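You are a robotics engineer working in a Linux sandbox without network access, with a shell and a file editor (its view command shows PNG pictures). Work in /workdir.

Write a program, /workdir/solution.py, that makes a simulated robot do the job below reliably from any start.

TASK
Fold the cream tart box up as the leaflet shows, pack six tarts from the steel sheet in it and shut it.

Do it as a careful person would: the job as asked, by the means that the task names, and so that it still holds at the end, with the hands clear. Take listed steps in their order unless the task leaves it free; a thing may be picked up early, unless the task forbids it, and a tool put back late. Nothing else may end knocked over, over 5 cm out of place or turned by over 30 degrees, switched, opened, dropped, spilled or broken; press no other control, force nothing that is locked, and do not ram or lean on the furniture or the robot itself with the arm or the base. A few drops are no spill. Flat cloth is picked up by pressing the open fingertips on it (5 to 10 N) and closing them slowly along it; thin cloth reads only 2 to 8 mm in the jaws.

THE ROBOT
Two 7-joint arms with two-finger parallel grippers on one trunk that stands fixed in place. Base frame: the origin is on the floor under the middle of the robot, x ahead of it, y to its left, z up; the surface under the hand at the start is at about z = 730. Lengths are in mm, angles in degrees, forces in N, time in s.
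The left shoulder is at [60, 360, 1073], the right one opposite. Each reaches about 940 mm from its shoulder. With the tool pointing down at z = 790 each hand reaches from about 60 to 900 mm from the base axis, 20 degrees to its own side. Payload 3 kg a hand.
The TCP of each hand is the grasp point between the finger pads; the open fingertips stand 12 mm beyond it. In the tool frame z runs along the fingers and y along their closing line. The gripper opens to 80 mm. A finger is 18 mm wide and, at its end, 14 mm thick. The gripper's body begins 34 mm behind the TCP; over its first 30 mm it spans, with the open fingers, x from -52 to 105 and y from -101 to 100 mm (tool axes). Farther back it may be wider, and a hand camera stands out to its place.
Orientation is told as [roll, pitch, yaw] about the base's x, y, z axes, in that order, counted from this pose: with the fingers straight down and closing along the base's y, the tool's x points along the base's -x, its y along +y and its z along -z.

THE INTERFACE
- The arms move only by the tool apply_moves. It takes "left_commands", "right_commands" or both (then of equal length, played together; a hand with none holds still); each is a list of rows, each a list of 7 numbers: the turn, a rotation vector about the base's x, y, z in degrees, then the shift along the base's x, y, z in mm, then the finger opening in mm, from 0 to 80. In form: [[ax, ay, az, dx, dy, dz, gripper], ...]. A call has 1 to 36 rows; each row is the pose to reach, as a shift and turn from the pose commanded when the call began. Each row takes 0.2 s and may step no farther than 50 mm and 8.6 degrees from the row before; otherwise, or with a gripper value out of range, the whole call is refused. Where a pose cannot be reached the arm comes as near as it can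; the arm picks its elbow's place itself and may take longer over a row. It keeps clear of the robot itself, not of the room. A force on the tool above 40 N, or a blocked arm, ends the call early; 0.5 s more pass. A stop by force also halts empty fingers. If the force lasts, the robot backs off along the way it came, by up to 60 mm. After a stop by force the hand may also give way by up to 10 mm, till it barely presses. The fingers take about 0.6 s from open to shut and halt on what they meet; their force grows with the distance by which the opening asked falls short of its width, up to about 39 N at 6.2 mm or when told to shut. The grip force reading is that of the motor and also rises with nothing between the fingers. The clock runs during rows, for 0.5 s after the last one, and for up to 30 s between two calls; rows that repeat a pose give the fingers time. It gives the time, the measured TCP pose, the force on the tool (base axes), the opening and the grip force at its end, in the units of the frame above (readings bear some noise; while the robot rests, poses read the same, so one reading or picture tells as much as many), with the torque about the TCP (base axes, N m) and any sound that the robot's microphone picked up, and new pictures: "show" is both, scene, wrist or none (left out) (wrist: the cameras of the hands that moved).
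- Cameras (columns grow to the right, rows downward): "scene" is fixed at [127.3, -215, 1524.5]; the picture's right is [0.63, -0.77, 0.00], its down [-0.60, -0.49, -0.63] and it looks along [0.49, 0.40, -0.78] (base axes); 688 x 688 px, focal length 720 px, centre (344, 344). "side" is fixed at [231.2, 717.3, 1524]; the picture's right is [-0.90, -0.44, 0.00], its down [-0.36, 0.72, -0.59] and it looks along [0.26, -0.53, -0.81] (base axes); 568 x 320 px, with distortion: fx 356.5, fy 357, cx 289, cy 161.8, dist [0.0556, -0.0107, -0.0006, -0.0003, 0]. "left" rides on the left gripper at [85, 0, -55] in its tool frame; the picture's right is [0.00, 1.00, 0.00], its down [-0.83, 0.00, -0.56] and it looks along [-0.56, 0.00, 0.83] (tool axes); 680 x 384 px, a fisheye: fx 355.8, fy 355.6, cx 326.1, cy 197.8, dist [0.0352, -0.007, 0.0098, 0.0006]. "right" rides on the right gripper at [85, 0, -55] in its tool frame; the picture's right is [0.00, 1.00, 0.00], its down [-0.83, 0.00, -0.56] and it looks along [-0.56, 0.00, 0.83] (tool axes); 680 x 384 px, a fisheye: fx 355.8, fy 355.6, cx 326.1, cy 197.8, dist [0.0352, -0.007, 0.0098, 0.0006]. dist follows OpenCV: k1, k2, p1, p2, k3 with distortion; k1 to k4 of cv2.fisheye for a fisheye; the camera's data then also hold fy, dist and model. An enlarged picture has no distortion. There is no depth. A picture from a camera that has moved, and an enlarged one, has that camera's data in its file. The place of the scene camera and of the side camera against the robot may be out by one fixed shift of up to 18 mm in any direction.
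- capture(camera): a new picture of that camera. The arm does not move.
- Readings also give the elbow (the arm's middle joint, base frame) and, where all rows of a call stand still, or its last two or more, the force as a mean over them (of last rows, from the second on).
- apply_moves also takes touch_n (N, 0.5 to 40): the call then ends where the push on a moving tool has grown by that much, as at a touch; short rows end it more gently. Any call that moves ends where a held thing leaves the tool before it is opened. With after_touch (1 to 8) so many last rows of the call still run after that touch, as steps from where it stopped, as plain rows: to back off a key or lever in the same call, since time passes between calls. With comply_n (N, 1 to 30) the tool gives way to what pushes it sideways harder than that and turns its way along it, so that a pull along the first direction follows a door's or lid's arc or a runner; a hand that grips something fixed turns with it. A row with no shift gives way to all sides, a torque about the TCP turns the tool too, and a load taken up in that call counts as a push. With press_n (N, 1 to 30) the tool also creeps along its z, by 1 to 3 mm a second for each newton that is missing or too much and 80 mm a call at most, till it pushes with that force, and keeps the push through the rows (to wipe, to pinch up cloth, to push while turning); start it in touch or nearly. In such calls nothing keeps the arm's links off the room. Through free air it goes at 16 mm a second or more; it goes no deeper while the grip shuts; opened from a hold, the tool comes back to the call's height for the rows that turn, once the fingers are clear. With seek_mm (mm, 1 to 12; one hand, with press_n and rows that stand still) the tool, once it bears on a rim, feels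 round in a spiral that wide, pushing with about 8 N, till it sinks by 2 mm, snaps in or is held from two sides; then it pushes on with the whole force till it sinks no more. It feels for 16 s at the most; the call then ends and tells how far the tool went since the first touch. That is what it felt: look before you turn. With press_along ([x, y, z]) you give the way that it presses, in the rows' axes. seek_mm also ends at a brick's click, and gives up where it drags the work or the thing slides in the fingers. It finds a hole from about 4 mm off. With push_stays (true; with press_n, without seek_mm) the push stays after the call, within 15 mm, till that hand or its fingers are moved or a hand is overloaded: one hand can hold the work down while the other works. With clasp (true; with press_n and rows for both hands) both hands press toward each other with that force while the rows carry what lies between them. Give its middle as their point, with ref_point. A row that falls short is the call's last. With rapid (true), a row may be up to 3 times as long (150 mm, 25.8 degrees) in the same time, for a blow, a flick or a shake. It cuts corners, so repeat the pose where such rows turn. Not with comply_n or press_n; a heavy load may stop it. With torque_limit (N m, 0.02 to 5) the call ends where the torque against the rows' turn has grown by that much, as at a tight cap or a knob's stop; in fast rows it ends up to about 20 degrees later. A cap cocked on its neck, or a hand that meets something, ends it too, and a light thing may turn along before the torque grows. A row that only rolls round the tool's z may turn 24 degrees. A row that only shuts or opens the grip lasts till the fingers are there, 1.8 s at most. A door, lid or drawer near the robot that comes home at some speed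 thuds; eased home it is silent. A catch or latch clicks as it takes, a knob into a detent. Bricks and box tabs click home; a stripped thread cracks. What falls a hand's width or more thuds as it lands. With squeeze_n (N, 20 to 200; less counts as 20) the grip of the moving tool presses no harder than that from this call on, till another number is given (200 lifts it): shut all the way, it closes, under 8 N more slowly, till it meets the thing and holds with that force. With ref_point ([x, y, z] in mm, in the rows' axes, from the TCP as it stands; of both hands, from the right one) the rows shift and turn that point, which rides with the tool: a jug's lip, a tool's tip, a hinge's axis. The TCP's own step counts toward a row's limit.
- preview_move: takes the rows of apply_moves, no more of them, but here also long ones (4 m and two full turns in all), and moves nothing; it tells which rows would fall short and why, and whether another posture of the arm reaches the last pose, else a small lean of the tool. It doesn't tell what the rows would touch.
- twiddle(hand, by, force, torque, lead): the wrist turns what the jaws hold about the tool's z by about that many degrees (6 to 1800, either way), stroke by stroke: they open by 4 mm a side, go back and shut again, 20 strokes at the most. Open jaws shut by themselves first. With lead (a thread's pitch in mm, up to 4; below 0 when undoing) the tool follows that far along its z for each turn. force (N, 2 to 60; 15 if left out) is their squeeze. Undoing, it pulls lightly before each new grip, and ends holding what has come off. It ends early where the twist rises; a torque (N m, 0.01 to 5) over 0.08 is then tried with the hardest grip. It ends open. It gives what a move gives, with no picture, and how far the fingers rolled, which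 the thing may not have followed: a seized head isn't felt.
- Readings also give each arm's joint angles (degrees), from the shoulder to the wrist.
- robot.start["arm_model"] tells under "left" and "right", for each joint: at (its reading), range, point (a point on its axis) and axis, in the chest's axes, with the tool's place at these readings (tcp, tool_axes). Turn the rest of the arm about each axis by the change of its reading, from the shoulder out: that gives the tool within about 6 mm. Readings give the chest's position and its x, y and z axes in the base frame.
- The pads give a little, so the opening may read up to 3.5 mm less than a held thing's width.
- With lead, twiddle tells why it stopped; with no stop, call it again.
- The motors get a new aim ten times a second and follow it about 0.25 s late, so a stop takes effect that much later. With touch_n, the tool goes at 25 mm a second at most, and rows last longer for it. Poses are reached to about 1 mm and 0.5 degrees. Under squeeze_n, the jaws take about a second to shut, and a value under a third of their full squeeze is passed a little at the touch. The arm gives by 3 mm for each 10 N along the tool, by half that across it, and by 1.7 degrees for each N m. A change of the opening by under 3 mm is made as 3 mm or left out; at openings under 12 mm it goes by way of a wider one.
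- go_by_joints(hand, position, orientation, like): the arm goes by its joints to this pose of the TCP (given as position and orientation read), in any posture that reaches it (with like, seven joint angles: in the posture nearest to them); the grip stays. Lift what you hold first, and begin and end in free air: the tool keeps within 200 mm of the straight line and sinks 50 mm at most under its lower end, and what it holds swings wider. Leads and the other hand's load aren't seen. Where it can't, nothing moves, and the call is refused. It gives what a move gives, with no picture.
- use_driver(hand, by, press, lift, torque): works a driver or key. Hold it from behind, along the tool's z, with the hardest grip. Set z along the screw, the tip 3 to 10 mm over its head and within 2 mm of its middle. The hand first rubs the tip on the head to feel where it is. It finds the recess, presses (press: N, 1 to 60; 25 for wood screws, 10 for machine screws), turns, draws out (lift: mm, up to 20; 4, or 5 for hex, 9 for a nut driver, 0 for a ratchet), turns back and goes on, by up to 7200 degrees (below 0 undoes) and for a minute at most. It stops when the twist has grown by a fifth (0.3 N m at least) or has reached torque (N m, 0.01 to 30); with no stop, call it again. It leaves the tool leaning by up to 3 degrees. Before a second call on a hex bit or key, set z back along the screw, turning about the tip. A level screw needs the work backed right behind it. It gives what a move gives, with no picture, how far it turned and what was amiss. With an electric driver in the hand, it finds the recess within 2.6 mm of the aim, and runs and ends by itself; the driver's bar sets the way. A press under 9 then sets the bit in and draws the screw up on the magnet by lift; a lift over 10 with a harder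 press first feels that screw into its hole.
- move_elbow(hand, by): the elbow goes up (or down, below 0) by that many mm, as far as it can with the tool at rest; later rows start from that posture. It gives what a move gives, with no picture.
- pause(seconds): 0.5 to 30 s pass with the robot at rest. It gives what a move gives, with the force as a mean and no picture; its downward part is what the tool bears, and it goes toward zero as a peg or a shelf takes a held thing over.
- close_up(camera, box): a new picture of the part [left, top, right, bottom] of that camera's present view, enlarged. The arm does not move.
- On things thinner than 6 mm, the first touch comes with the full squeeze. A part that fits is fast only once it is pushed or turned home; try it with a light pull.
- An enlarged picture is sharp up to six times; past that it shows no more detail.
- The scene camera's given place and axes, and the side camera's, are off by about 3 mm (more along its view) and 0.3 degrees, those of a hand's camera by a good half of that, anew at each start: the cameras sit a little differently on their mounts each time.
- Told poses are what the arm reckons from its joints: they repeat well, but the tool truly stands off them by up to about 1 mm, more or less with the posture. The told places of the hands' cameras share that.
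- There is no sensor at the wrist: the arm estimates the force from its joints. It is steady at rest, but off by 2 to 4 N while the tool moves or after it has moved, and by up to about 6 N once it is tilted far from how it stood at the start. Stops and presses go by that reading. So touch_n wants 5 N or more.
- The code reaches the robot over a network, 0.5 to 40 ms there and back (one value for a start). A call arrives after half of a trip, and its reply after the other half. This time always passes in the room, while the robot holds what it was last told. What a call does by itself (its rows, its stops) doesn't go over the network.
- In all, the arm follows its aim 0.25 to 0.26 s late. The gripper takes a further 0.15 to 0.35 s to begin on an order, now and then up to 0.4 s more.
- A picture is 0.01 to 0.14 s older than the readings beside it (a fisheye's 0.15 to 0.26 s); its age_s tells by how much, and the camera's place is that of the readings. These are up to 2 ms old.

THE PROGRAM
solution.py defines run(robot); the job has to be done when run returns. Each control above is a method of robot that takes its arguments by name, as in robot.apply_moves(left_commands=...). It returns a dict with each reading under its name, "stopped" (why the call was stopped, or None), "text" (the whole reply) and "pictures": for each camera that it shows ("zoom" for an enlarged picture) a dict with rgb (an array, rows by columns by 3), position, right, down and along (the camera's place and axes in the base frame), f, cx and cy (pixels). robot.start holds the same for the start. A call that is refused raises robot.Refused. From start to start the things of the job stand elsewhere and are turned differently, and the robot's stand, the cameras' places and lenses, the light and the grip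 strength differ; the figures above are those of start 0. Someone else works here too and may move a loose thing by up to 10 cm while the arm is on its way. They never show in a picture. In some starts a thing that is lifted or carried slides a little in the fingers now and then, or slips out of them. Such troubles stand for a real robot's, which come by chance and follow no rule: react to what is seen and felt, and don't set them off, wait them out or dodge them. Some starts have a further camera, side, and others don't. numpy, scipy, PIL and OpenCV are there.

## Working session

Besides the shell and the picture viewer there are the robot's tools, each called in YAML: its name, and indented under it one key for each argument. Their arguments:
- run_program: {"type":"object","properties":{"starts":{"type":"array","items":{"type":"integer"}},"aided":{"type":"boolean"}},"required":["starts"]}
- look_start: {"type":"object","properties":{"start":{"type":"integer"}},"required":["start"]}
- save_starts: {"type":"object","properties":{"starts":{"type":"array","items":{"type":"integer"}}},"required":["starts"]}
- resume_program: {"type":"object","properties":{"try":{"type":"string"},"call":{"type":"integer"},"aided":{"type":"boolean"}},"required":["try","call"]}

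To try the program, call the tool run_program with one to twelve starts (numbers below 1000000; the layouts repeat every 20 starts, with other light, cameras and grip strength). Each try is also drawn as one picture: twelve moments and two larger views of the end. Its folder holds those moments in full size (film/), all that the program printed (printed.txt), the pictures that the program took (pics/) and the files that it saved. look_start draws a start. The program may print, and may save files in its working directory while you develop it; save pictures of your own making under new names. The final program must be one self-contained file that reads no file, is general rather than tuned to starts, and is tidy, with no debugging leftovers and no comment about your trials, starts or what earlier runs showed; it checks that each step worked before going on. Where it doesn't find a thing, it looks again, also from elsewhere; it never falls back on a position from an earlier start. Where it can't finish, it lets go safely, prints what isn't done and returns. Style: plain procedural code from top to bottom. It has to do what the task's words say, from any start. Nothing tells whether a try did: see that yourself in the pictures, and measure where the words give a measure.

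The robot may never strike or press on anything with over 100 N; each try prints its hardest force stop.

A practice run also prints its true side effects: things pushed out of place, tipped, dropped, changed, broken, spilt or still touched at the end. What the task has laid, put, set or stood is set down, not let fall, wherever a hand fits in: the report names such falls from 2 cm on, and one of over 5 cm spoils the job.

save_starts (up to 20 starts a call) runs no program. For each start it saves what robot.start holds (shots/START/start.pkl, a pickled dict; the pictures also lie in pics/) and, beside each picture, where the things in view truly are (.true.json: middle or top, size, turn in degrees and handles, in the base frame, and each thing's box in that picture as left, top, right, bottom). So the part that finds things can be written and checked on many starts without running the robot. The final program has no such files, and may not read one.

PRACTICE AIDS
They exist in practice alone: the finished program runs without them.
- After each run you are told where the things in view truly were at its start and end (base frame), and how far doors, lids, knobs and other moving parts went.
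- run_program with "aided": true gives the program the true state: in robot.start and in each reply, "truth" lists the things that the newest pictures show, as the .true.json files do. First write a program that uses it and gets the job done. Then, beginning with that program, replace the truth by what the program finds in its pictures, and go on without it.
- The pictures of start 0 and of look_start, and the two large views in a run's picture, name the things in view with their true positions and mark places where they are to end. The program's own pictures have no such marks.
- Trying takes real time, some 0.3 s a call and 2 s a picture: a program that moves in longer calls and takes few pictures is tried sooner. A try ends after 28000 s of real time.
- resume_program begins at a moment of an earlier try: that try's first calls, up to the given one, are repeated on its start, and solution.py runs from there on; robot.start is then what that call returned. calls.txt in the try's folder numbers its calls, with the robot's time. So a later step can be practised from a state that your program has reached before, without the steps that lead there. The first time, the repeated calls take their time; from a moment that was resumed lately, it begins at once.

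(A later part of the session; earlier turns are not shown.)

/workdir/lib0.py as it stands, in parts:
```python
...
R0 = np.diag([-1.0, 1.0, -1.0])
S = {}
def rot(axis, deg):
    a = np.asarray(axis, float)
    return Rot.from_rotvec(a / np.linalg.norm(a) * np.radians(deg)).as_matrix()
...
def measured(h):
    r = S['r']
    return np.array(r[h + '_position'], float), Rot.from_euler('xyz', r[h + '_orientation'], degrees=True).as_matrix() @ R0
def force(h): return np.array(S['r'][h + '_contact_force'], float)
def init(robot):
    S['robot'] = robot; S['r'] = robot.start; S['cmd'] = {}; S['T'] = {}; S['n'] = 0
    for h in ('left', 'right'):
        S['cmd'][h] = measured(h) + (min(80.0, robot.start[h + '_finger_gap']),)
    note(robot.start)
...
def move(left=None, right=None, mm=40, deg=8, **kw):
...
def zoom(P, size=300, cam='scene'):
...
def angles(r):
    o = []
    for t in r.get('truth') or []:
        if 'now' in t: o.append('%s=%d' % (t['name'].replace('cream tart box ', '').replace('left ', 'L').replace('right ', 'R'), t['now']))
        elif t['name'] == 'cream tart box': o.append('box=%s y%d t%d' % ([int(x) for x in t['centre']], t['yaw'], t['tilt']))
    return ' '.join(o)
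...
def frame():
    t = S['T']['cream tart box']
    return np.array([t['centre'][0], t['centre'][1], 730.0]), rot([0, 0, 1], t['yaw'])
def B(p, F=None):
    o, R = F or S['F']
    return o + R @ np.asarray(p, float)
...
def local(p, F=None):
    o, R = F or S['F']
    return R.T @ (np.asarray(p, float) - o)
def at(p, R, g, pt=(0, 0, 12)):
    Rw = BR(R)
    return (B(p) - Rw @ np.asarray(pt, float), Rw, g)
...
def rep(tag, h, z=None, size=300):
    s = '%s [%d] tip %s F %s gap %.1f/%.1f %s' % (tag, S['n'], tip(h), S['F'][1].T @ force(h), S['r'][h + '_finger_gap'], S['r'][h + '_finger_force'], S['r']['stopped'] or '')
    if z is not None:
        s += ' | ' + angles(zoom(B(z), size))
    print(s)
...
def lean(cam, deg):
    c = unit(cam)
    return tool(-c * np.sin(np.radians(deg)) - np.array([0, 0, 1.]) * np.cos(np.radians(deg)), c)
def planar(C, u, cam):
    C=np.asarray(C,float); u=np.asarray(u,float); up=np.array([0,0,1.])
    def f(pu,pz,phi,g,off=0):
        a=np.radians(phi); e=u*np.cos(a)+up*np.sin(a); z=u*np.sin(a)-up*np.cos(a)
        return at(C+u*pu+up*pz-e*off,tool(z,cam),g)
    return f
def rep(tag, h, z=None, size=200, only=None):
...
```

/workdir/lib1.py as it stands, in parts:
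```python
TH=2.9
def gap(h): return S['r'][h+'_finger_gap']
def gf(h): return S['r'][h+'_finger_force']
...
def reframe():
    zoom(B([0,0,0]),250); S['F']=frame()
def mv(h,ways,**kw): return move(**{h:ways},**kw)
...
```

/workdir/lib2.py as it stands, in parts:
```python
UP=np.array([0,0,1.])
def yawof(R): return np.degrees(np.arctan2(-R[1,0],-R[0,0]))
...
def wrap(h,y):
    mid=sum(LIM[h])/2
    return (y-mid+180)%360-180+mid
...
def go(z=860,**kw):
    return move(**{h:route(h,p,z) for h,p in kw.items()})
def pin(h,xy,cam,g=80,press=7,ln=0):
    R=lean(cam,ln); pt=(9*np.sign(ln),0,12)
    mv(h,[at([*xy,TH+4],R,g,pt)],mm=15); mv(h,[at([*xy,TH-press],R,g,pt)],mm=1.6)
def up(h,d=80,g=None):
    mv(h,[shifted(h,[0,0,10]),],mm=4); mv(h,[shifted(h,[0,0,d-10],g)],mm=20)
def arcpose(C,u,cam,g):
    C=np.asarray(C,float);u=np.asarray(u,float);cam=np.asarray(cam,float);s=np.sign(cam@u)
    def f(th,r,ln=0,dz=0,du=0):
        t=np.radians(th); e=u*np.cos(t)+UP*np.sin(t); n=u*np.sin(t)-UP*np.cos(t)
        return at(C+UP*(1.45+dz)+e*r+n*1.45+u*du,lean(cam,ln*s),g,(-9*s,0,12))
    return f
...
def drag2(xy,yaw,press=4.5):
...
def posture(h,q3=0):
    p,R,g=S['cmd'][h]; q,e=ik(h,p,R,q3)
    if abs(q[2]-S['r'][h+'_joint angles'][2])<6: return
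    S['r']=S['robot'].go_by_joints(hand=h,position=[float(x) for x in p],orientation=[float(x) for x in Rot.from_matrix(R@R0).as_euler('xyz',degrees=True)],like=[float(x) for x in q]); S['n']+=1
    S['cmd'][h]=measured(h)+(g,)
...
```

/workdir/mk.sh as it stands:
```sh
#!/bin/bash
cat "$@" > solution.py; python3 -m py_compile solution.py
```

```bash
cd /workdir; cat > lib3.py <<'EOF'
def ratchet(W,C,u,cam,L,g,top,name,first=13,push=7,off=0):
    f=arcpose(C,u,cam,g); Z=np.array(C)+np.array(u)*L/2; step=np.degrees(1.8/L)
    mv(W,[f(0,L+5,0,5)],mm=15)
    w=[f(0,L+5,0,-0.7),f(0,L-push,0,-0.7)]+[f(t,L-push) for t in np.arange(step,first+.1,step)]
    mv(W,w+[f(first,L-push,0,0,push+5)],mm=2.2); rep('ratchet1',W,Z)
    w=[f(0,L+5,0,3),f(0,L+5,0,-0.7),f(0,L-push,0,-0.7)]
    mv(W,w,mm=2.2); rep(' push',W,Z)
    for ts in np.array_split(np.arange(step,top+.1,step),3):
        mv(W,[f(t,L-push*np.interp(t,[20,45],[1,.3]),0,-np.interp(t,[20,45],[0,4])) for t in ts],mm=3); rep(' th%d'%ts[-1],W,Z)
    mv(W,[f(top*.7,L-2,0,-4),f(top*.4,L,0,-4),f(top*.4,L+10,0,-4),f(top*.4,L+10,0,60)],mm=8); rep(' free',W,Z)
def cgeom(L,a,th,h=12,pmax=25):
    t=np.radians(th); n=np.array([np.sin(t),-np.cos(t)]); piv=np.array([-a-14,1.45])
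    d=L*np.array([np.cos(t),np.sin(t)])+1.45*n-piv; D=np.hypot(*d); b=np.arctan2(d[1],d[0])
    phi=np.clip(b-np.arcsin(min(1,h/D)),0,np.radians(pmax))
    if th>90+np.degrees(phi):
        phi=min(np.radians(pmax),np.arctan2(*((L-9)*np.array([np.sin(t),np.cos(t)])+1.45*n[::-1]-piv[::-1])))
        return np.degrees(phi),(1.45-n@piv)/(n@[np.cos(phi),np.sin(phi)])-14
    return np.degrees(phi),D*np.cos(b-phi)-14
def compass(h,C,u,cam,L,a,th0,th1,press=5.5,pmax=25,watch=4):
    f=planar(C,u,cam); Z=np.array(C); hc=min(12,L*np.sin(np.radians(th0))-3)
    def P(phi,g,dz=-press): return f(-a-14,TH+dz,phi,g,-g/2-14)
    phi,g=cgeom(L,a,th0,hc,pmax); g0=min(80,g+6)
    go(**{h:P(phi,g0,65)},z=0 if False else None); mv(h,[P(phi,g0,4)],mm=12); mv(h,[P(phi,g0)],mm=1.6); rep('compass',h,Z)
    w=[]; gl=g0
    for th in np.arange(th0,th1+.1,1.):
        p,g=cgeom(L,a,th,hc,pmax)
        if g<12.5: break
        if g<gl-3.3 or th==th1: w+=[P(p,gl),P(p,g)] if abs(p-phi)>1.5 else [P(p,g)]; gl=g; phi=p
    for ws in np.array_split(np.arange(len(w)),watch):
        mv(h,[w[i] for i in ws]+[w[ws[-1]]],mm=10,deg=4); rep(' g%.0f'%w[ws[-1]][2],h,Z)
    p,g=cgeom(L,a,max(th0,0.57*(th1-13)-8),hc,pmax); g=min(80,g+4)
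    mv(h,[P(p,g)],mm=3); mv(h,[P(p,g),P(p,g,3)],mm=3); mv(h,[P(p,g,70)],mm=15); rep(' free',h,Z)
def edgelift(h,C,u,cam,L=45,press=6,b=22,top=30):
    f=planar(C,u,cam); Z=np.array(C); d=3; t=np.radians(b); g=(L+d)*np.cos(t)+TH*np.sin(t)
    def P(du,dz,phi,gc):
        p=f(-d+du,TH+dz,phi,g,-g/2) if phi<=0 else f(-d-14+du,TH+dz,phi,g,-g/2-14)
        return (p[0],p[1],gc)
    go(**{h:P(10,60,-b,g)}); mv(h,[P(10,1.5,-b,g)],mm=8); mv(h,[P(-1.5,1.5,-b,g),P(-1.5,-press,-b,g)],mm=1.8)
    gc=g-3.6; mv(h,[P(-1.5,-press,-b,gc)]*3); rep('edge',h,Z)
    for ps in ((-16,-8,0),(10,20,top)):
        mv(h,[P(-1.5,-press,p,gc) for p in ps],mm=5,deg=3); rep(' phi%d'%ps[-1],h,Z)
    mv(h,[P(-1.5,-press,p,gc) for p in (20,10,0)],mm=5,deg=4)
    mv(h,[P(-1.5,4,0,gc)],mm=3); mv(h,[P(5,4,0,gc+16)]*2+[P(5,70,0,gc+16)],mm=12); rep(' free',h,Z)
def park(h):
    p=np.array([430,560,930.]) if h=='left' else np.array([480,-150,900.])
    go(**{h:(p,rot(UP,wrap(h,yawof(S['cmd'][h][1])))@R0,80)},z=880)
EOF
cat > e17.py <<'EOF'
def run(robot):
    init(robot); S['F']=frame()
    move(right=[(np.array([480,-150,900.]),R0,80)])
    drag2((435,245),-32)
    go(left=at([-45,150,130],lean([-1,0,0],0),80),right=at([146,-200,130],lean([1,0,0],0),60))
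    posture('left');posture('right')
    f=arcpose([91.5,-10,0],[1,0,0],[1,0,0],60)
    move(left=[at([-45,0,75],lean([-1,0,0],0),80)],right=[f(0,50,0,75)])
    pin('left',(-45,0),[-1,0,0],press=8)
    ratchet('right',[91.5,-10,0],[1,0,0],[1,0,0],45,60,58,'right side')
    up('left'); reframe(); park('left')
    go(right=at([40,-150,130],lean([0,-1,0],0),80)); posture('right')
    compass('right',[91.5,-20,0],[1,0,0],[0,-1,0],45,35,25,158); reframe()
    edgelift('right',[-91.5,-55,0],[-1,0,0],[0,-1,0]); reframe()
    compass('right',[-91.5,-20,0],[-1,0,0],[0,-1,0],45,35,25,158); reframe()
EOF
./mk.sh lib0.py lib1.py lib2.py lib3.py e17.py; cat > show.sh <<'EOF'
#!/bin/bash
cut -c1-${2:-200} $(ls -d /workdir/runs/* | tail -1)/printed.txt | head -${1:-100}
EOF
chmod +x show.sh
```

```text
(no output)
```

run_program:
  starts: [6]
  aided: true

```text
start 6: the program ran to its end; ended at 114 s after 80 calls; force stops 0; side effects: none; picture: runs/035_start6/film.png
truly, at the start (base frame, mm): cream tart box middle [495.0, 252.0, 731.0], turned 2.0 degrees; tart middle [569.0, -103.0, 744.0], turned -48.0 degrees; cream tart box inside top [495.0, 253.0, 733.0], turned 2.0 degrees; tart middle [506.0, -19.0, 744.0], turned 27.0 degrees; tart middle [579.0, -29.0, 744.0], turned -23.0 degrees; tart middle [651.0, -39.0, 744.0], turned -73.0 degrees; tart middle [496.0, -93.0, 744.0], turned 2.0 degrees; tart middle [641.0, -113.0, 744.0], turned -98.0 degrees; steel sheet middle [574.0, -66.0, 734.0], turned 82.0 degrees; cream tart box right back ear middle [605.0, 354.0, 731.0], turned to 0.0 degrees (shut 90.0, open 0.0); cream tart box back wall middle [491.0, 351.0, 731.0], turned to -0.0 degrees (shut 90.0, open 0.0); cream tart box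 right lid wing middle [592.0, 451.0, 731.0], turned to 0.0 degrees (shut 90.0, open 0.0); basket middle [555.0, -325.0, 748.0], turned -90.0 degrees; cream tart box right side middle [609.0, 256.0, 731.0], turned to 0.0 degrees (shut 90.0, open 0.0); cream tart box lid middle [488.0, 445.0, 731.0], turned to 0.0 degrees (shut 90.0, open 0.0); leaflet middle [848.0, 227.0, 863.0], turned -92.0 degrees
truly, at the end (base frame, mm): cream tart box middle [473.0, 231.0, 732.0], turned -26.0 degrees; tart middle [569.0, -103.0, 744.0], turned -48.0 degrees; cream tart box inside top [474.0, 233.0, 733.0], turned -26.0 degrees; tart middle [506.0, -19.0, 744.0], turned 27.0 degrees; tart middle [579.0, -29.0, 744.0], turned -23.0 degrees; tart middle [651.0, -39.0, 744.0], turned -73.0 degrees; tart middle [496.0, -93.0, 744.0], turned 2.0 degrees; tart middle [641.0, -113.0, 744.0], turned -98.0 degrees; cream tart box left side middle [372.0, 281.0, 738.0], turned to 18.0 degrees (shut 90.0, open 0.0); cream tart box left front ear middle [327.0, 190.0, 738.0], turned to 0.0 degrees (shut 90.0, open 0.0); cream tart box left back ear middle [415.0, 369.0, 739.0], turned to 0.3 degrees (shut 90.0, open 0.0); cream tart box front wall middle [429.0, 142.0, 732.0], turned to 0.0 degrees (shut 90.0, open 0.0); cream tart box wall top middle [418.0, 119.0, 732.0], turned to -0.1 degrees (shut 90.0, open 0.0); cream tart box back wall middle [517.0, 320.0, 732.0], turned to 0.0 degrees (shut 90.0, open 0.0); cream tart box inner wall middle [407.0, 96.0, 732.0], turned to 0.1 degrees (shut 90.0, open 0.0); cream tart box left lid wing middle [466.0, 453.0, 732.0], turned to 0.3 degrees (shut 90.0, open 0.0)
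truly, parts that move: cream tart box right back ear turns from 90 (shut) to 0 (open) degrees: 0 at the start, 0 to 0 on the way, 0 at the end; cream tart box back wall turns from 90 (shut) to 0 (open) degrees: -0 at the start, -0 to 0.1 on the way, 0 at the end; cream tart box right lid wing turns from 90 (shut) to 0 (open) degrees: 0 at the start, 0 to 0.2 on the way, 0.2 at the end; cream tart box right side turns from 90 (shut) to 0 (open) degrees: 0 at the start, 0 to 14.5 on the way, 2.5 at the end; cream tart box lid turns from 90 (shut) to 0 (open) degrees: 0 at the start, 0 to 0 on the way, 0 at the end; cream tart box inner wall turns from 90 (shut) to 0 (open) degrees: 0 at the start, 0 to 0.2 on the way, 0.1 at the end; cream tart box wall top turns from 90 (shut) to 0 (open) degrees: -0 at the start, -0.1 to -0 on the way, -0.1 at the end; cream tart box front wall turns from 90 (shut) to 0 (open) degrees: -0 at the start, -0 to 0.1 on the way, 0 at the end
 T [ 1.1 -2.2 -0.9] gap 59.8/0.1  | box=[454, 237, 731] y-26 t0 Rside=14 
 th38 [21] tip [134.2 -10.7  23.7] F [-0.1  0.2 -1.1] T [-0.1  0.5 -1. ] gap 59.8/0.1  | box=[454, 237, 731] y-26 t0 Rside=2 
 th57 [23] tip [125.6 -10.4  33. ] F [ 1.4  1.2 -2.1] T [-0.8 -0.  -1.3] gap 59.8/0.1  | box=[454, 237, 731] y-26 t0 Rside=2 
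 free [25] tip [151.2 -11.   82.1] F [-0.2  1.7 -1.2] T [-0.9 -0.5 -0.2] gap 59.8/0.1  | box=[455, 237, 731] y-26 t0 Rside=2 
compass [35] tip [ 96.9 -18.8   4.5] F [-1.9 -2.5  7.5] T [-1.3  0.9 -0.8] gap 79.8/0.1  | box=[455, 237, 731] y-26 t0 Rside=2 
 g70 [37] tip [ 89.3 -18.8  17.7] F [2.4 1.5 5.9] T [-2.   1.5 -0.7] gap 68.9/0.0  | box=[455, 238, 731] y-26 t0 Rside=2 
 g56 [39] tip [ 81.7 -18.8  19.9] F [3.4 0.3 8.1] T [ 0.2  2.5 -0.3] gap 54.2/0.0  | box=[456, 237, 731] y-26 t0 Rside=2 
 g34 [41] tip [ 71.3 -18.9  15.3] F [3.  0.5 5.5] T [-1.1  0.1 -0.8] gap 32.2/0.1  | box=[455, 238, 731] y-26 t0 Rside=2 
 g16 [43] tip [ 63.5 -18.8  11.2] F [2.4 1.2 9.8] T [-0.6  0.6  0. ] gap 13.6/0.0  | box=[456, 238, 731] y-26 t0 Rside=2 
 free [47] tip [ 84.5 -19.3  92.2] F [ 0.3  0.8 -0.8] T [-1.4 -1.6 -1.5] gap 63.7/0.0  | box=[453, 239, 731] y-27 t0 Rside=2 
edge [53] tip [-107.5  -53.4   -5.6] F [ 1.2 -2.  10.6] T [ 0.3 -4.2 -0.8] gap 44.4/6.1  | box=[455, 239, 732] y-26 t0 
 phi0 [55] tip [-109.4  -53.1    2.7] F [-2.  -1.   7.8] T [-1.7 -5.6 -2. ] gap 44.1/5.5  | box=[455, 239, 731] y-27 t0 Lside=20 
 phi30 [57] tip [-104.6  -52.8   19.9] F [-0.4  1.4  6.2] T [ 0.4 -2.7 -1.4] gap 42.3/1.3  | box=[455, 239, 731] y-27 t0 Lside=44 
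 free [61] tip [-116.1  -55.    74.2] F [ 0.8 -0.2 -2.3] T [-1.1  1.2 -2.1] gap 57.7/0.0  | box=[458, 236, 732] y-27 t0 Lside=14 
compass [66] tip [-95.8 -18.1   4.6] F [-1.1 -1.4  8.8] T [-2.3 -4.8 -1.3] gap 79.8/0.1  | box=[459, 237, 731] y-27 t0 Lside=13 Rside=2
 g70 [68] tip [-88.9 -17.4  17.8] F [-1.4  2.   5.6] T [-0.1 -3.9 -1.4] gap 70.3/1.3  | box=[463, 236, 731] y-27 t0 Lside=40 Rside=2
 g56 [70] tip [-81.3 -18.3  19.7] F [-3.8 -1.1  6.7] T [ 0.1 -3.7 -3.1] gap 53.9/0.1  | box=[470, 233, 731] y-26 t0 Lside=18 Rside=2
 g34 [72] tip [-71.9 -18.1  15.1] F [-3.1  1.   7. ] T [-2.2 -2.7 -1.4] gap 31.8/0.0  | box=[470, 233, 731] y-26 t0 Lside=18 Rside=2
 g16 [74] tip [-63.7 -18.3  11.3] F [-4.1  0.1  6.6] T [-1.1 -2.5 -2. ] gap 14.0/0.0  | box=[471, 233, 731] y-26 t0 Lside=18 Rside=2
 free [78] tip [-84.1 -20.   92.3] F [ 0.3  0.4 -1.1] T [ 0.9 -0.7 -2.9] gap 63.7/0.1  | box=[473, 231, 732] y-26 t0 Lside=18
```

```bash
cd /workdir; ./show.sh 9
```

```text
drag [5] tip [ -0.2 236.6   3.6] F [-5.3  2.4 12.8] T [0.1 0.4 0.4] gap 0.0/16.6 
drag [5] tip [   2.  -123.9    3.4] F [4.6 0.8 9. ] T [-1.5 -0.4 -1.4] gap 0.0/17.0 
frame [455. 237. 730.] -26.0
ratchet1 [15] tip [150.1 -10.3   8.9] F [-0.6  1.5 -0.8] T [-1.  -1.6 -1.3] gap 59.8/0.1  | box=[455, 237, 731] y-26 t0 
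 push [17] tip [144.6 -10.5   0.6] F [12.1  2.3 -1.1] T [ 0.3 -1.5 -1. ] gap 59.8/0.0  | box=[455, 237, 731] y-26 t0 
 th20 [19] tip [143.  -11.5  12.8] F [11.9  0.2 -3.2] T [ 1.1 -2.2 -0.9] gap 59.8/0.1  | box=[454, 237, 731] y-26 t0 Rside=14 
 th38 [21] tip [134.2 -10.7  23.7] F [-0.1  0.2 -1.1] T [-0.1  0.5 -1. ] gap 59.8/0.1  | box=[454, 237, 731] y-26 t0 Rside=2 
 th57 [23] tip [125.6 -10.4  33. ] F [ 1.4  1.2 -2.1] T [-0.8 -0.  -1.3] gap 59.8/0.1  | box=[454, 237, 731] y-26 t0 Rside=2 
 free [25] tip [151.2 -11.   82.1] F [-0.2  1.7 -1.2] T [-0.9 -0.5 -0.2] gap 59.8/0.1  | box=[455, 237, 731] y-26 t0 Rside=2 
```

```bash
cd /workdir; cat > lib3.py <<'EOF'
def oerr(h):
    return S['F'][1].T@np.degrees(Rot.from_matrix(measured(h)[1]@S['cmd'][h][1].T).as_rotvec())
def perr(h): return S['F'][1].T@(measured(h)[0]-S['cmd'][h][0])
def rp(tag,h,Z=None,*names):
    s='%s[%d] F%s dp%s do%s g%.1f/%.1f'%(tag,S['n'],S['F'][1].T@force(h),perr(h),oerr(h),gap(h),gf(h))
    if S['r']['stopped']: s+=' STOP '+S['r']['stopped'][:90]
    snd=[l for l in S['r']['text'].split('\n') if 'sound' in l or 'click' in l or 'heard' in l]
    if snd: s+=' SND '+' '.join(snd)[:80]
    if Z is not None:
        a=angles(zoom(B(Z),250)); import re
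        a=re.sub(r'[A-Za-z][a-zA-Z ]*=-?0(?= |$) ?','',a); a=re.sub(r'box=.*? t\d+ ?','',a)
        t=S['T']['cream tart box']; s+=' |%s t%d '%(local(t['centre'])[:2].round().astype(int),t['tilt'])+a
    print(s.replace('  ',' '))
def ratchet(W,C,u,cam,L,g,top,name,first=19,push=8.5):
    f=arcpose(C,u,cam,g); Z=np.array(C)+np.array(u)*L/2; step=np.degrees(1.8/L)
    mv(W,[f(0,L+5,0,5)],mm=15)
    w=[f(0,L+5,0,-0.7),f(0,L-push,0,-0.7)]+[f(t,L-push) for t in np.arange(step,first+.1,step)]
    mv(W,w,mm=2.2); rp('ratchet1',W,Z)
    mv(W,[f(first-5,L-push+3),f(first-10,L-push+5),f(first-10,L+5)],mm=2.2); rp(' rel',W,Z)
    w=[f(0,L+5,0,3),f(0,L+5,0,-0.7),f(0,L-push,0,-0.7)]
    mv(W,w,mm=2.2); rp(' push',W,Z)
    for ts in np.array_split(np.arange(step,top+.1,step),4):
        mv(W,[f(t,L-push*np.interp(t,[20,45],[1,.3]),0,-np.interp(t,[20,45],[0,4])) for t in ts],mm=3); rp(' th%d'%ts[-1],W,Z)
    mv(W,[f(top*.7,L-2,0,-4),f(top*.4,L,0,-4),f(top*.4,L+10,0,-4),f(top*.4,L+10,0,60)],mm=8); rp(' free',W,Z)
def cgeom(L,a,th,h=12,pmax=25):
    t=np.radians(th); n=np.array([np.sin(t),-np.cos(t)]); piv=np.array([-a-14,1.45])
    d=L*np.array([np.cos(t),np.sin(t)])+1.45*n-piv; D=np.hypot(*d); b=np.arctan2(d[1],d[0])
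    phi=np.clip(b-np.arcsin(min(1,h/D)),0,np.radians(pmax))
    if th>90+np.degrees(phi):
        phi=min(np.radians(pmax),np.arctan2(*((L-9)*np.array([np.sin(t),np.cos(t)])+1.45*n[::-1]-piv[::-1])))
        return np.degrees(phi),(1.45-n@piv)/(n@[np.cos(phi),np.sin(phi)])-14
    return np.degrees(phi),D*np.cos(b-phi)-14
def compass(h,C,u,cam,L,a,th0,th1,N=17,pmax=25,watch=5):
    f=planar(C,u,cam); Z=np.array(C); hc=min(14,L*np.sin(np.radians(th0))-3)
    def P(phi,g,n=N,dz=0):
        return f(-a-14,TH+dz-n/2.8,phi+np.degrees(n*(g/2+14)*KR),g,-g/2-14)
    phi,g=cgeom(L,a,th0,hc,pmax); g0=min(80,g+6)
    go(**{h:P(phi,g0,0,65)}); mv(h,[P(phi,g0,0,4)],mm=12); mv(h,[P(phi,g0,0),P(phi,g0)],mm=1.6,deg=1.2); rp('compass',h,Z)
    w=[]; gl=g0
    for th in np.arange(th0,th1+.1,1.):
        p,g=cgeom(L,a,th,hc,pmax)
        if g<12.5: break
        if g<gl-3.3 or th==th1: w+=[P(p,gl),P(p,g)] if abs(p-phi)>1.5 else [P(p,g)]; gl=g; phi=p
    for ws in np.array_split(np.arange(len(w)),watch):
        mv(h,[w[i] for i in ws]+[w[ws[-1]]],mm=10,deg=4); rp(' g%.0f'%w[ws[-1]][2],h,Z)
    p,g=cgeom(L,a,max(th0,0.57*(th1-13)-8),hc,pmax); g=min(80,g+4)
    mv(h,[P(p,g)],mm=3); mv(h,[P(p,g),P(p,g,0,3)],mm=3); mv(h,[P(p,g,0,70)],mm=15); rp(' free',h,Z)
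KR=np.radians(4)/1000
def edgelift(h,C,u,cam,L=45,press=9,b=22,top=30):
    f=planar(C,u,cam); Z=np.array(C); d=3; t=np.radians(b); g=(L+d)*np.cos(t)+TH*np.sin(t)
    def P(du,dz,phi,gc):
        p=f(-d+du,TH+dz,phi,g,-g/2) if phi<=0 else f(-d-14+du,TH+dz,phi,g,-g/2-14)
        return (p[0],p[1],gc)
    go(**{h:P(10,60,-b,g)}); mv(h,[P(10,1.5,-b,g)],mm=8); mv(h,[P(-1.5,1.5,-b,g),P(-1.5,-press,-b,g)],mm=1.8)
    gc=g-3.6; mv(h,[P(-1.5,-press,-b,gc)]*3); rp('edge',h,Z)
    for ps in ((-16,-8,0),(10,20,top)):
        mv(h,[P(-1.5,-press,p,gc) for p in ps],mm=5,deg=3); rp(' phi%d'%ps[-1],h,Z)
    gc-=6.6; mv(h,[P(-1.5,-press,top,gc+3.3)]*2+[P(-1.5,-press,top,gc)]*2); rp(' close',h,Z)
    mv(h,[P(-1.5,-press,p,gc+10) for p in (top,20,10,0)],mm=5,deg=4)
    mv(h,[P(-1.5,4,0,gc+10)],mm=3); mv(h,[P(5,4,0,gc+22)]*2+[P(5,70,0,gc+22)],mm=12); rp(' free',h,Z)
def park(h):
    p=np.array([430,560,930.]) if h=='left' else np.array([480,-150,900.])
    go(**{h:(p,rot(UP,wrap(h,yawof(S['cmd'][h][1])))@R0,80)},z=880)
EOF
./mk.sh lib0.py lib1.py lib2.py lib3.py e17.py
```

```text
(no output)
```

run_program:
  starts: [6]
  aided: true

```text
start 6: the program ran to its end; ended at 124 s after 90 calls; force stops 0; side effects: none; picture: runs/036_start6/film.png
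truly, at the start (base frame, mm): cream tart box middle [495.0, 252.0, 731.0], turned 2.0 degrees; tart middle [569.0, -103.0, 744.0], turned -48.0 degrees; cream tart box inside top [495.0, 253.0, 733.0], turned 2.0 degrees; tart middle [506.0, -19.0, 744.0], turned 27.0 degrees; tart middle [579.0, -29.0, 744.0], turned -23.0 degrees; tart middle [651.0, -39.0, 744.0], turned -73.0 degrees; tart middle [496.0, -93.0, 744.0], turned 2.0 degrees; tart middle [641.0, -113.0, 744.0], turned -98.0 degrees; steel sheet middle [574.0, -66.0, 734.0], turned 82.0 degrees; cream tart box right back ear middle [605.0, 354.0, 731.0], turned to 0.0 degrees (shut 90.0, open 0.0); cream tart box back wall middle [491.0, 351.0, 731.0], turned to -0.0 degrees (shut 90.0, open 0.0); cream tart box right lid wing middle [592.0, 451.0, 731.0], turned to 0.0 degrees (shut 90.0, open 0.0); basket middle [555.0, -325.0, 748.0], turned -90.0 degrees; cream tart box right side middle [609.0, 256.0, 731.0], turned to 0.0 degrees (shut 90.0, open 0.0); cream tart box lid middle [488.0, 445.0, 731.0], turned to 0.0 degrees (shut 90.0, open 0.0); leaflet middle [848.0, 227.0, 863.0], turned -92.0 degrees
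truly, at the end (base frame, mm): cream tart box middle [459.0, 241.0, 731.0], turned -25.0 degrees; tart middle [569.0, -103.0, 744.0], turned -48.0 degrees; cream tart box inside top [460.0, 243.0, 733.0], turned -25.0 degrees; tart middle [506.0, -19.0, 744.0], turned 27.0 degrees; tart middle [579.0, -29.0, 744.0], turned -23.0 degrees; tart middle [651.0, -39.0, 744.0], turned -73.0 degrees; tart middle [496.0, -93.0, 744.0], turned 2.0 degrees; tart middle [641.0, -113.0, 744.0], turned -98.0 degrees; cream tart box left side middle [358.0, 290.0, 740.0], turned to 22.2 degrees (shut 90.0, open 0.0); cream tart box left front ear middle [314.0, 198.0, 740.0], turned to -0.0 degrees (shut 90.0, open 0.0); cream tart box left back ear middle [401.0, 379.0, 740.0], turned to 0.2 degrees (shut 90.0, open 0.0); cream tart box front wall middle [417.0, 152.0, 732.0], turned to 0.0 degrees (shut 90.0, open 0.0); cream tart box wall top middle [406.0, 128.0, 732.0], turned to -0.1 degrees (shut 90.0, open 0.0); cream tart box back wall middle [502.0, 331.0, 731.0], turned to 0.0 degrees (shut 90.0, open 0.0); cream tart box inner wall middle [395.0, 105.0, 732.0], turned to 0.1 degrees (shut 90.0, open 0.0); cream tart box left lid wing middle [450.0, 463.0, 732.0], turned to 0.7 degrees (shut 90.0, open 0.0)
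truly, parts that move: cream tart box right back ear turns from 90 (shut) to 0 (open) degrees: 0 at the start, 0 to 0 on the way, 0 at the end; cream tart box back wall turns from 90 (shut) to 0 (open) degrees: -0 at the start, -0.8 to 1.9 on the way, 0 at the end; cream tart box right lid wing turns from 90 (shut) to 0 (open) degrees: 0 at the start, 0 to 0.2 on the way, 0.2 at the end; cream tart box right side turns from 90 (shut) to 0 (open) degrees: 0 at the start, 0 to 55.6 on the way, 25.2 at the end; cream tart box lid turns from 90 (shut) to 0 (open) degrees: 0 at the start, 0 to 0 on the way, 0 at the end; cream tart box inner wall turns from 90 (shut) to 0 (open) degrees: 0 at the start, 0 to 0.2 on the way, 0.1 at the end; cream tart box wall top turns from 90 (shut) to 0 (open) degrees: -0 at the start, -0.1 to -0 on the way, -0.1 at the end; cream tart box front wall turns from 90 (shut) to 0 (open) degrees: -0 at the start, -0 to 0.2 on the way, 0 at the end
dp[ 7.5 -1.7 0. ] do[ 0.2 -0.8 -0.1] g59.8/0.0 |[-1 0] t0 Rside=13 
 rel[17] F[ 0.3 1.7 -1.8] dp[-0.3 -0.3 0.6] do[ 0.2 -0.2 0. ] g59.8/0.0 |[-1 0] t0 
 push[19] F[13.5 2.8 -1.1] dp[ 7.3 -0.9 1.2] do[ 0.2 -0.7 -0.2] g60.2/0.6 |[-1 0] t0 
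 th16[21] F[14.1 1.5 -3.6] dp[ 6.8 -1.5 0.2] do[ 0.2 -0.8 -0.3] g60.2/0.1 |[-1 0] t0 Rside=13 
 th29[23] F[10.1 0. -1.8] dp[ 5.7 -1.4 0.2] do[ 0.2 -0.6 -0.3] g60.2/0.2 |[-1 0] t0 Rside=23 
 th43[25] F[ 9.4 0.9 -0.6] dp[ 4.4 -1.4 0.9] do[ 0.3 -0.6 -0.3] g59.8/0.4 |[-1 0] t0 Rside=35 
 th57[27] F[ 8.7 -0.2 1.4] dp[ 4.2 -1.2 2.2] do[ 0.4 -0.5 -0.2] g59.8/0.1 |[-1 0] t0 Rside=50 
 free[29] F[-0.5 -0.4 -1.2] dp[-0.1 -0.4 0.4] do[ 0.3 -0.3 0. ] g59.8/0.0 |[-1 0] t0 Rside=21 
compass[39] F[ 1.1 -0.9 6.5] dp[-0.1 0.9 5.2] do[0.2 0.5 0. ] g79.8/0.1 |[0 0] t0 Rside=21 
 g69[41] F[2.9 0.4 9.4] dp[1.8 1. 5.9] do[ 0.3 0.6 -0.2] g72.1/6.5 |[0 1] t0 Rside=42 
 g62[43] F[ 3.3 -0.3 7.3] dp[0.6 1.4 5.3] do[0.5 0.5 0. ] g63.0/1.6 |[-6 1] t0 Rside=55 
 g49[45] F[ 2.2 0.4 10.3] dp[0.6 1.1 5.2] do[0.1 0.1 0.3] g46.9/0.0 |[-18  2] t0 Rside=25 
 g30[47] F[ 4.8 -1.1 10.2] dp[0.9 1.2 5.7] do[ 0.5 -0.  0.3] g31.5/0.0 |[-19  3] t0 Rside=25 
 g16[49] F[3.3 0.5 8.1] dp[0.7 1. 5.1] do[ 0.4 -0.2 0.2] g13.6/0.2 |[-19  3] t0 Rside=25 
 free[53] F[-1.  1.5 -0.4] dp[-0.5 -0.1 0.3] do[-0.1 -0.2 0.3] g63.7/0.0 |[-22  2] t0 Rside=25 
edge[59] F[ 0.6 -5.1 14. ] dp[-0.2 1.7 8.4] do[ 0.3 -0.7 -0.4] g45.1/6.3 |[2 1] t2 
 phi0[61] F[-1.6 -1.7 12.9] dp[-0.7 2.1 8.7] do[ 0.3 -1. -0. ] g44.8/5.7 |[2 1] t0 Lside=19 
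 phi30[63] F[-1.8 1. 12.9] dp[-0.6 1.9 6.8] do[ 0.3 -0.8 0.1] g42.3/0.1 |[2 1] t0 Lside=50 
 close[65] F[-0.5 -0.9 12.2] dp[-0.5 1.1 5.2] do[ 0.2 -0.6 -0. ] g33.6/0.1 |[10 3] t0 Lside=22 
 free[69] F[-0.2 2. -0.6] dp[-0.2 0.  0.1] do[0.2 0. 0.1] g57.7/0.1 |[13 2] t0 Lside=16 
compass[74] F[-1.6 -2.1 8.9] dp[-0.8 1.3 4.9] do[ 0.1 -0.7 -0.3] g79.4/0.1 |[0 1] t0 Lside=16 Rside=25
 g69[76] F[-4.1 0.6 8.3] dp[-2.1 1.5 5.7] do[ 0.6 -0.7 0.2] g71.8/5.8 |[2 2] t0 Lside=39 Rside=25
 g62[78] F[-3. -0.6 8.2] dp[-0.5 1.6 5. ] do[ 0.5 -0.5 0.1] g60.5/0.0 |[10 3] t0 Lside=22 Rside=25
 g49[80] F[-3.3 -1.4 8.6] dp[-2.  1.1 5.1] do[ 0.4 -0.4 -0.1] g46.9/0.0 |[9 2] t0 Lside=22 Rside=25
 g30[82] F[-3.3 -1.8 10.8] dp[-1.  1.3 5. ] do[ 0.3 -0.2 -0. ] g28.7/0.1 |[10 3] t0 Lside=22 Rside=25
 g16[84] F[-4.8 -1.5 11.5] dp[-2.  1.5 5.2] do[ 0.4 0.2 -0.1] g14.3/0.0 |[10 3] t0 Lside=22 Rside=25
 free[88] F[-0.9 -0.5 -0.3] dp[-0.5 0.3 0.8] do[0.1 0.1 0. ] g63.3/0.0 |[13 2] t0 Lside=22
```

```bash
cd /workdir; ./show.sh 9
```

```text
drag [5] tip [ -0.2 236.6   3.6] F [-5.3  2.4 12.8] T [0.1 0.4 0.4] gap 0.0/16.6 
drag [5] tip [   2.  -123.9    3.4] F [4.6 0.8 9. ] T [-1.5 -0.4 -1.4] gap 0.0/17.0 
frame [455. 237. 730.] -26.0
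ratchet1[15] F[12.5 1.3 -4. ] dp[ 7.5 -1.7 0. ] do[ 0.2 -0.8 -0.1] g59.8/0.0 |[-1 0] t0 Rside=13 
 rel[17] F[ 0.3 1.7 -1.8] dp[-0.3 -0.3 0.6] do[ 0.2 -0.2 0. ] g59.8/0.0 |[-1 0] t0 
 push[19] F[13.5 2.8 -1.1] dp[ 7.3 -0.9 1.2] do[ 0.2 -0.7 -0.2] g60.2/0.6 |[-1 0] t0 
 th16[21] F[14.1 1.5 -3.6] dp[ 6.8 -1.5 0.2] do[ 0.2 -0.8 -0.3] g60.2/0.1 |[-1 0] t0 Rside=13 
 th29[23] F[10.1 0. -1.8] dp[ 5.7 -1.4 0.2] do[ 0.2 -0.6 -0.3] g60.2/0.2 |[-1 0] t0 Rside=23 
 th43[25] F[ 9.4 0.9 -0.6] dp[ 4.4 -1.4 0.9] do[ 0.3 -0.6 -0.3] g59.8/0.4 |[-1 0] t0 Rside=35 
```

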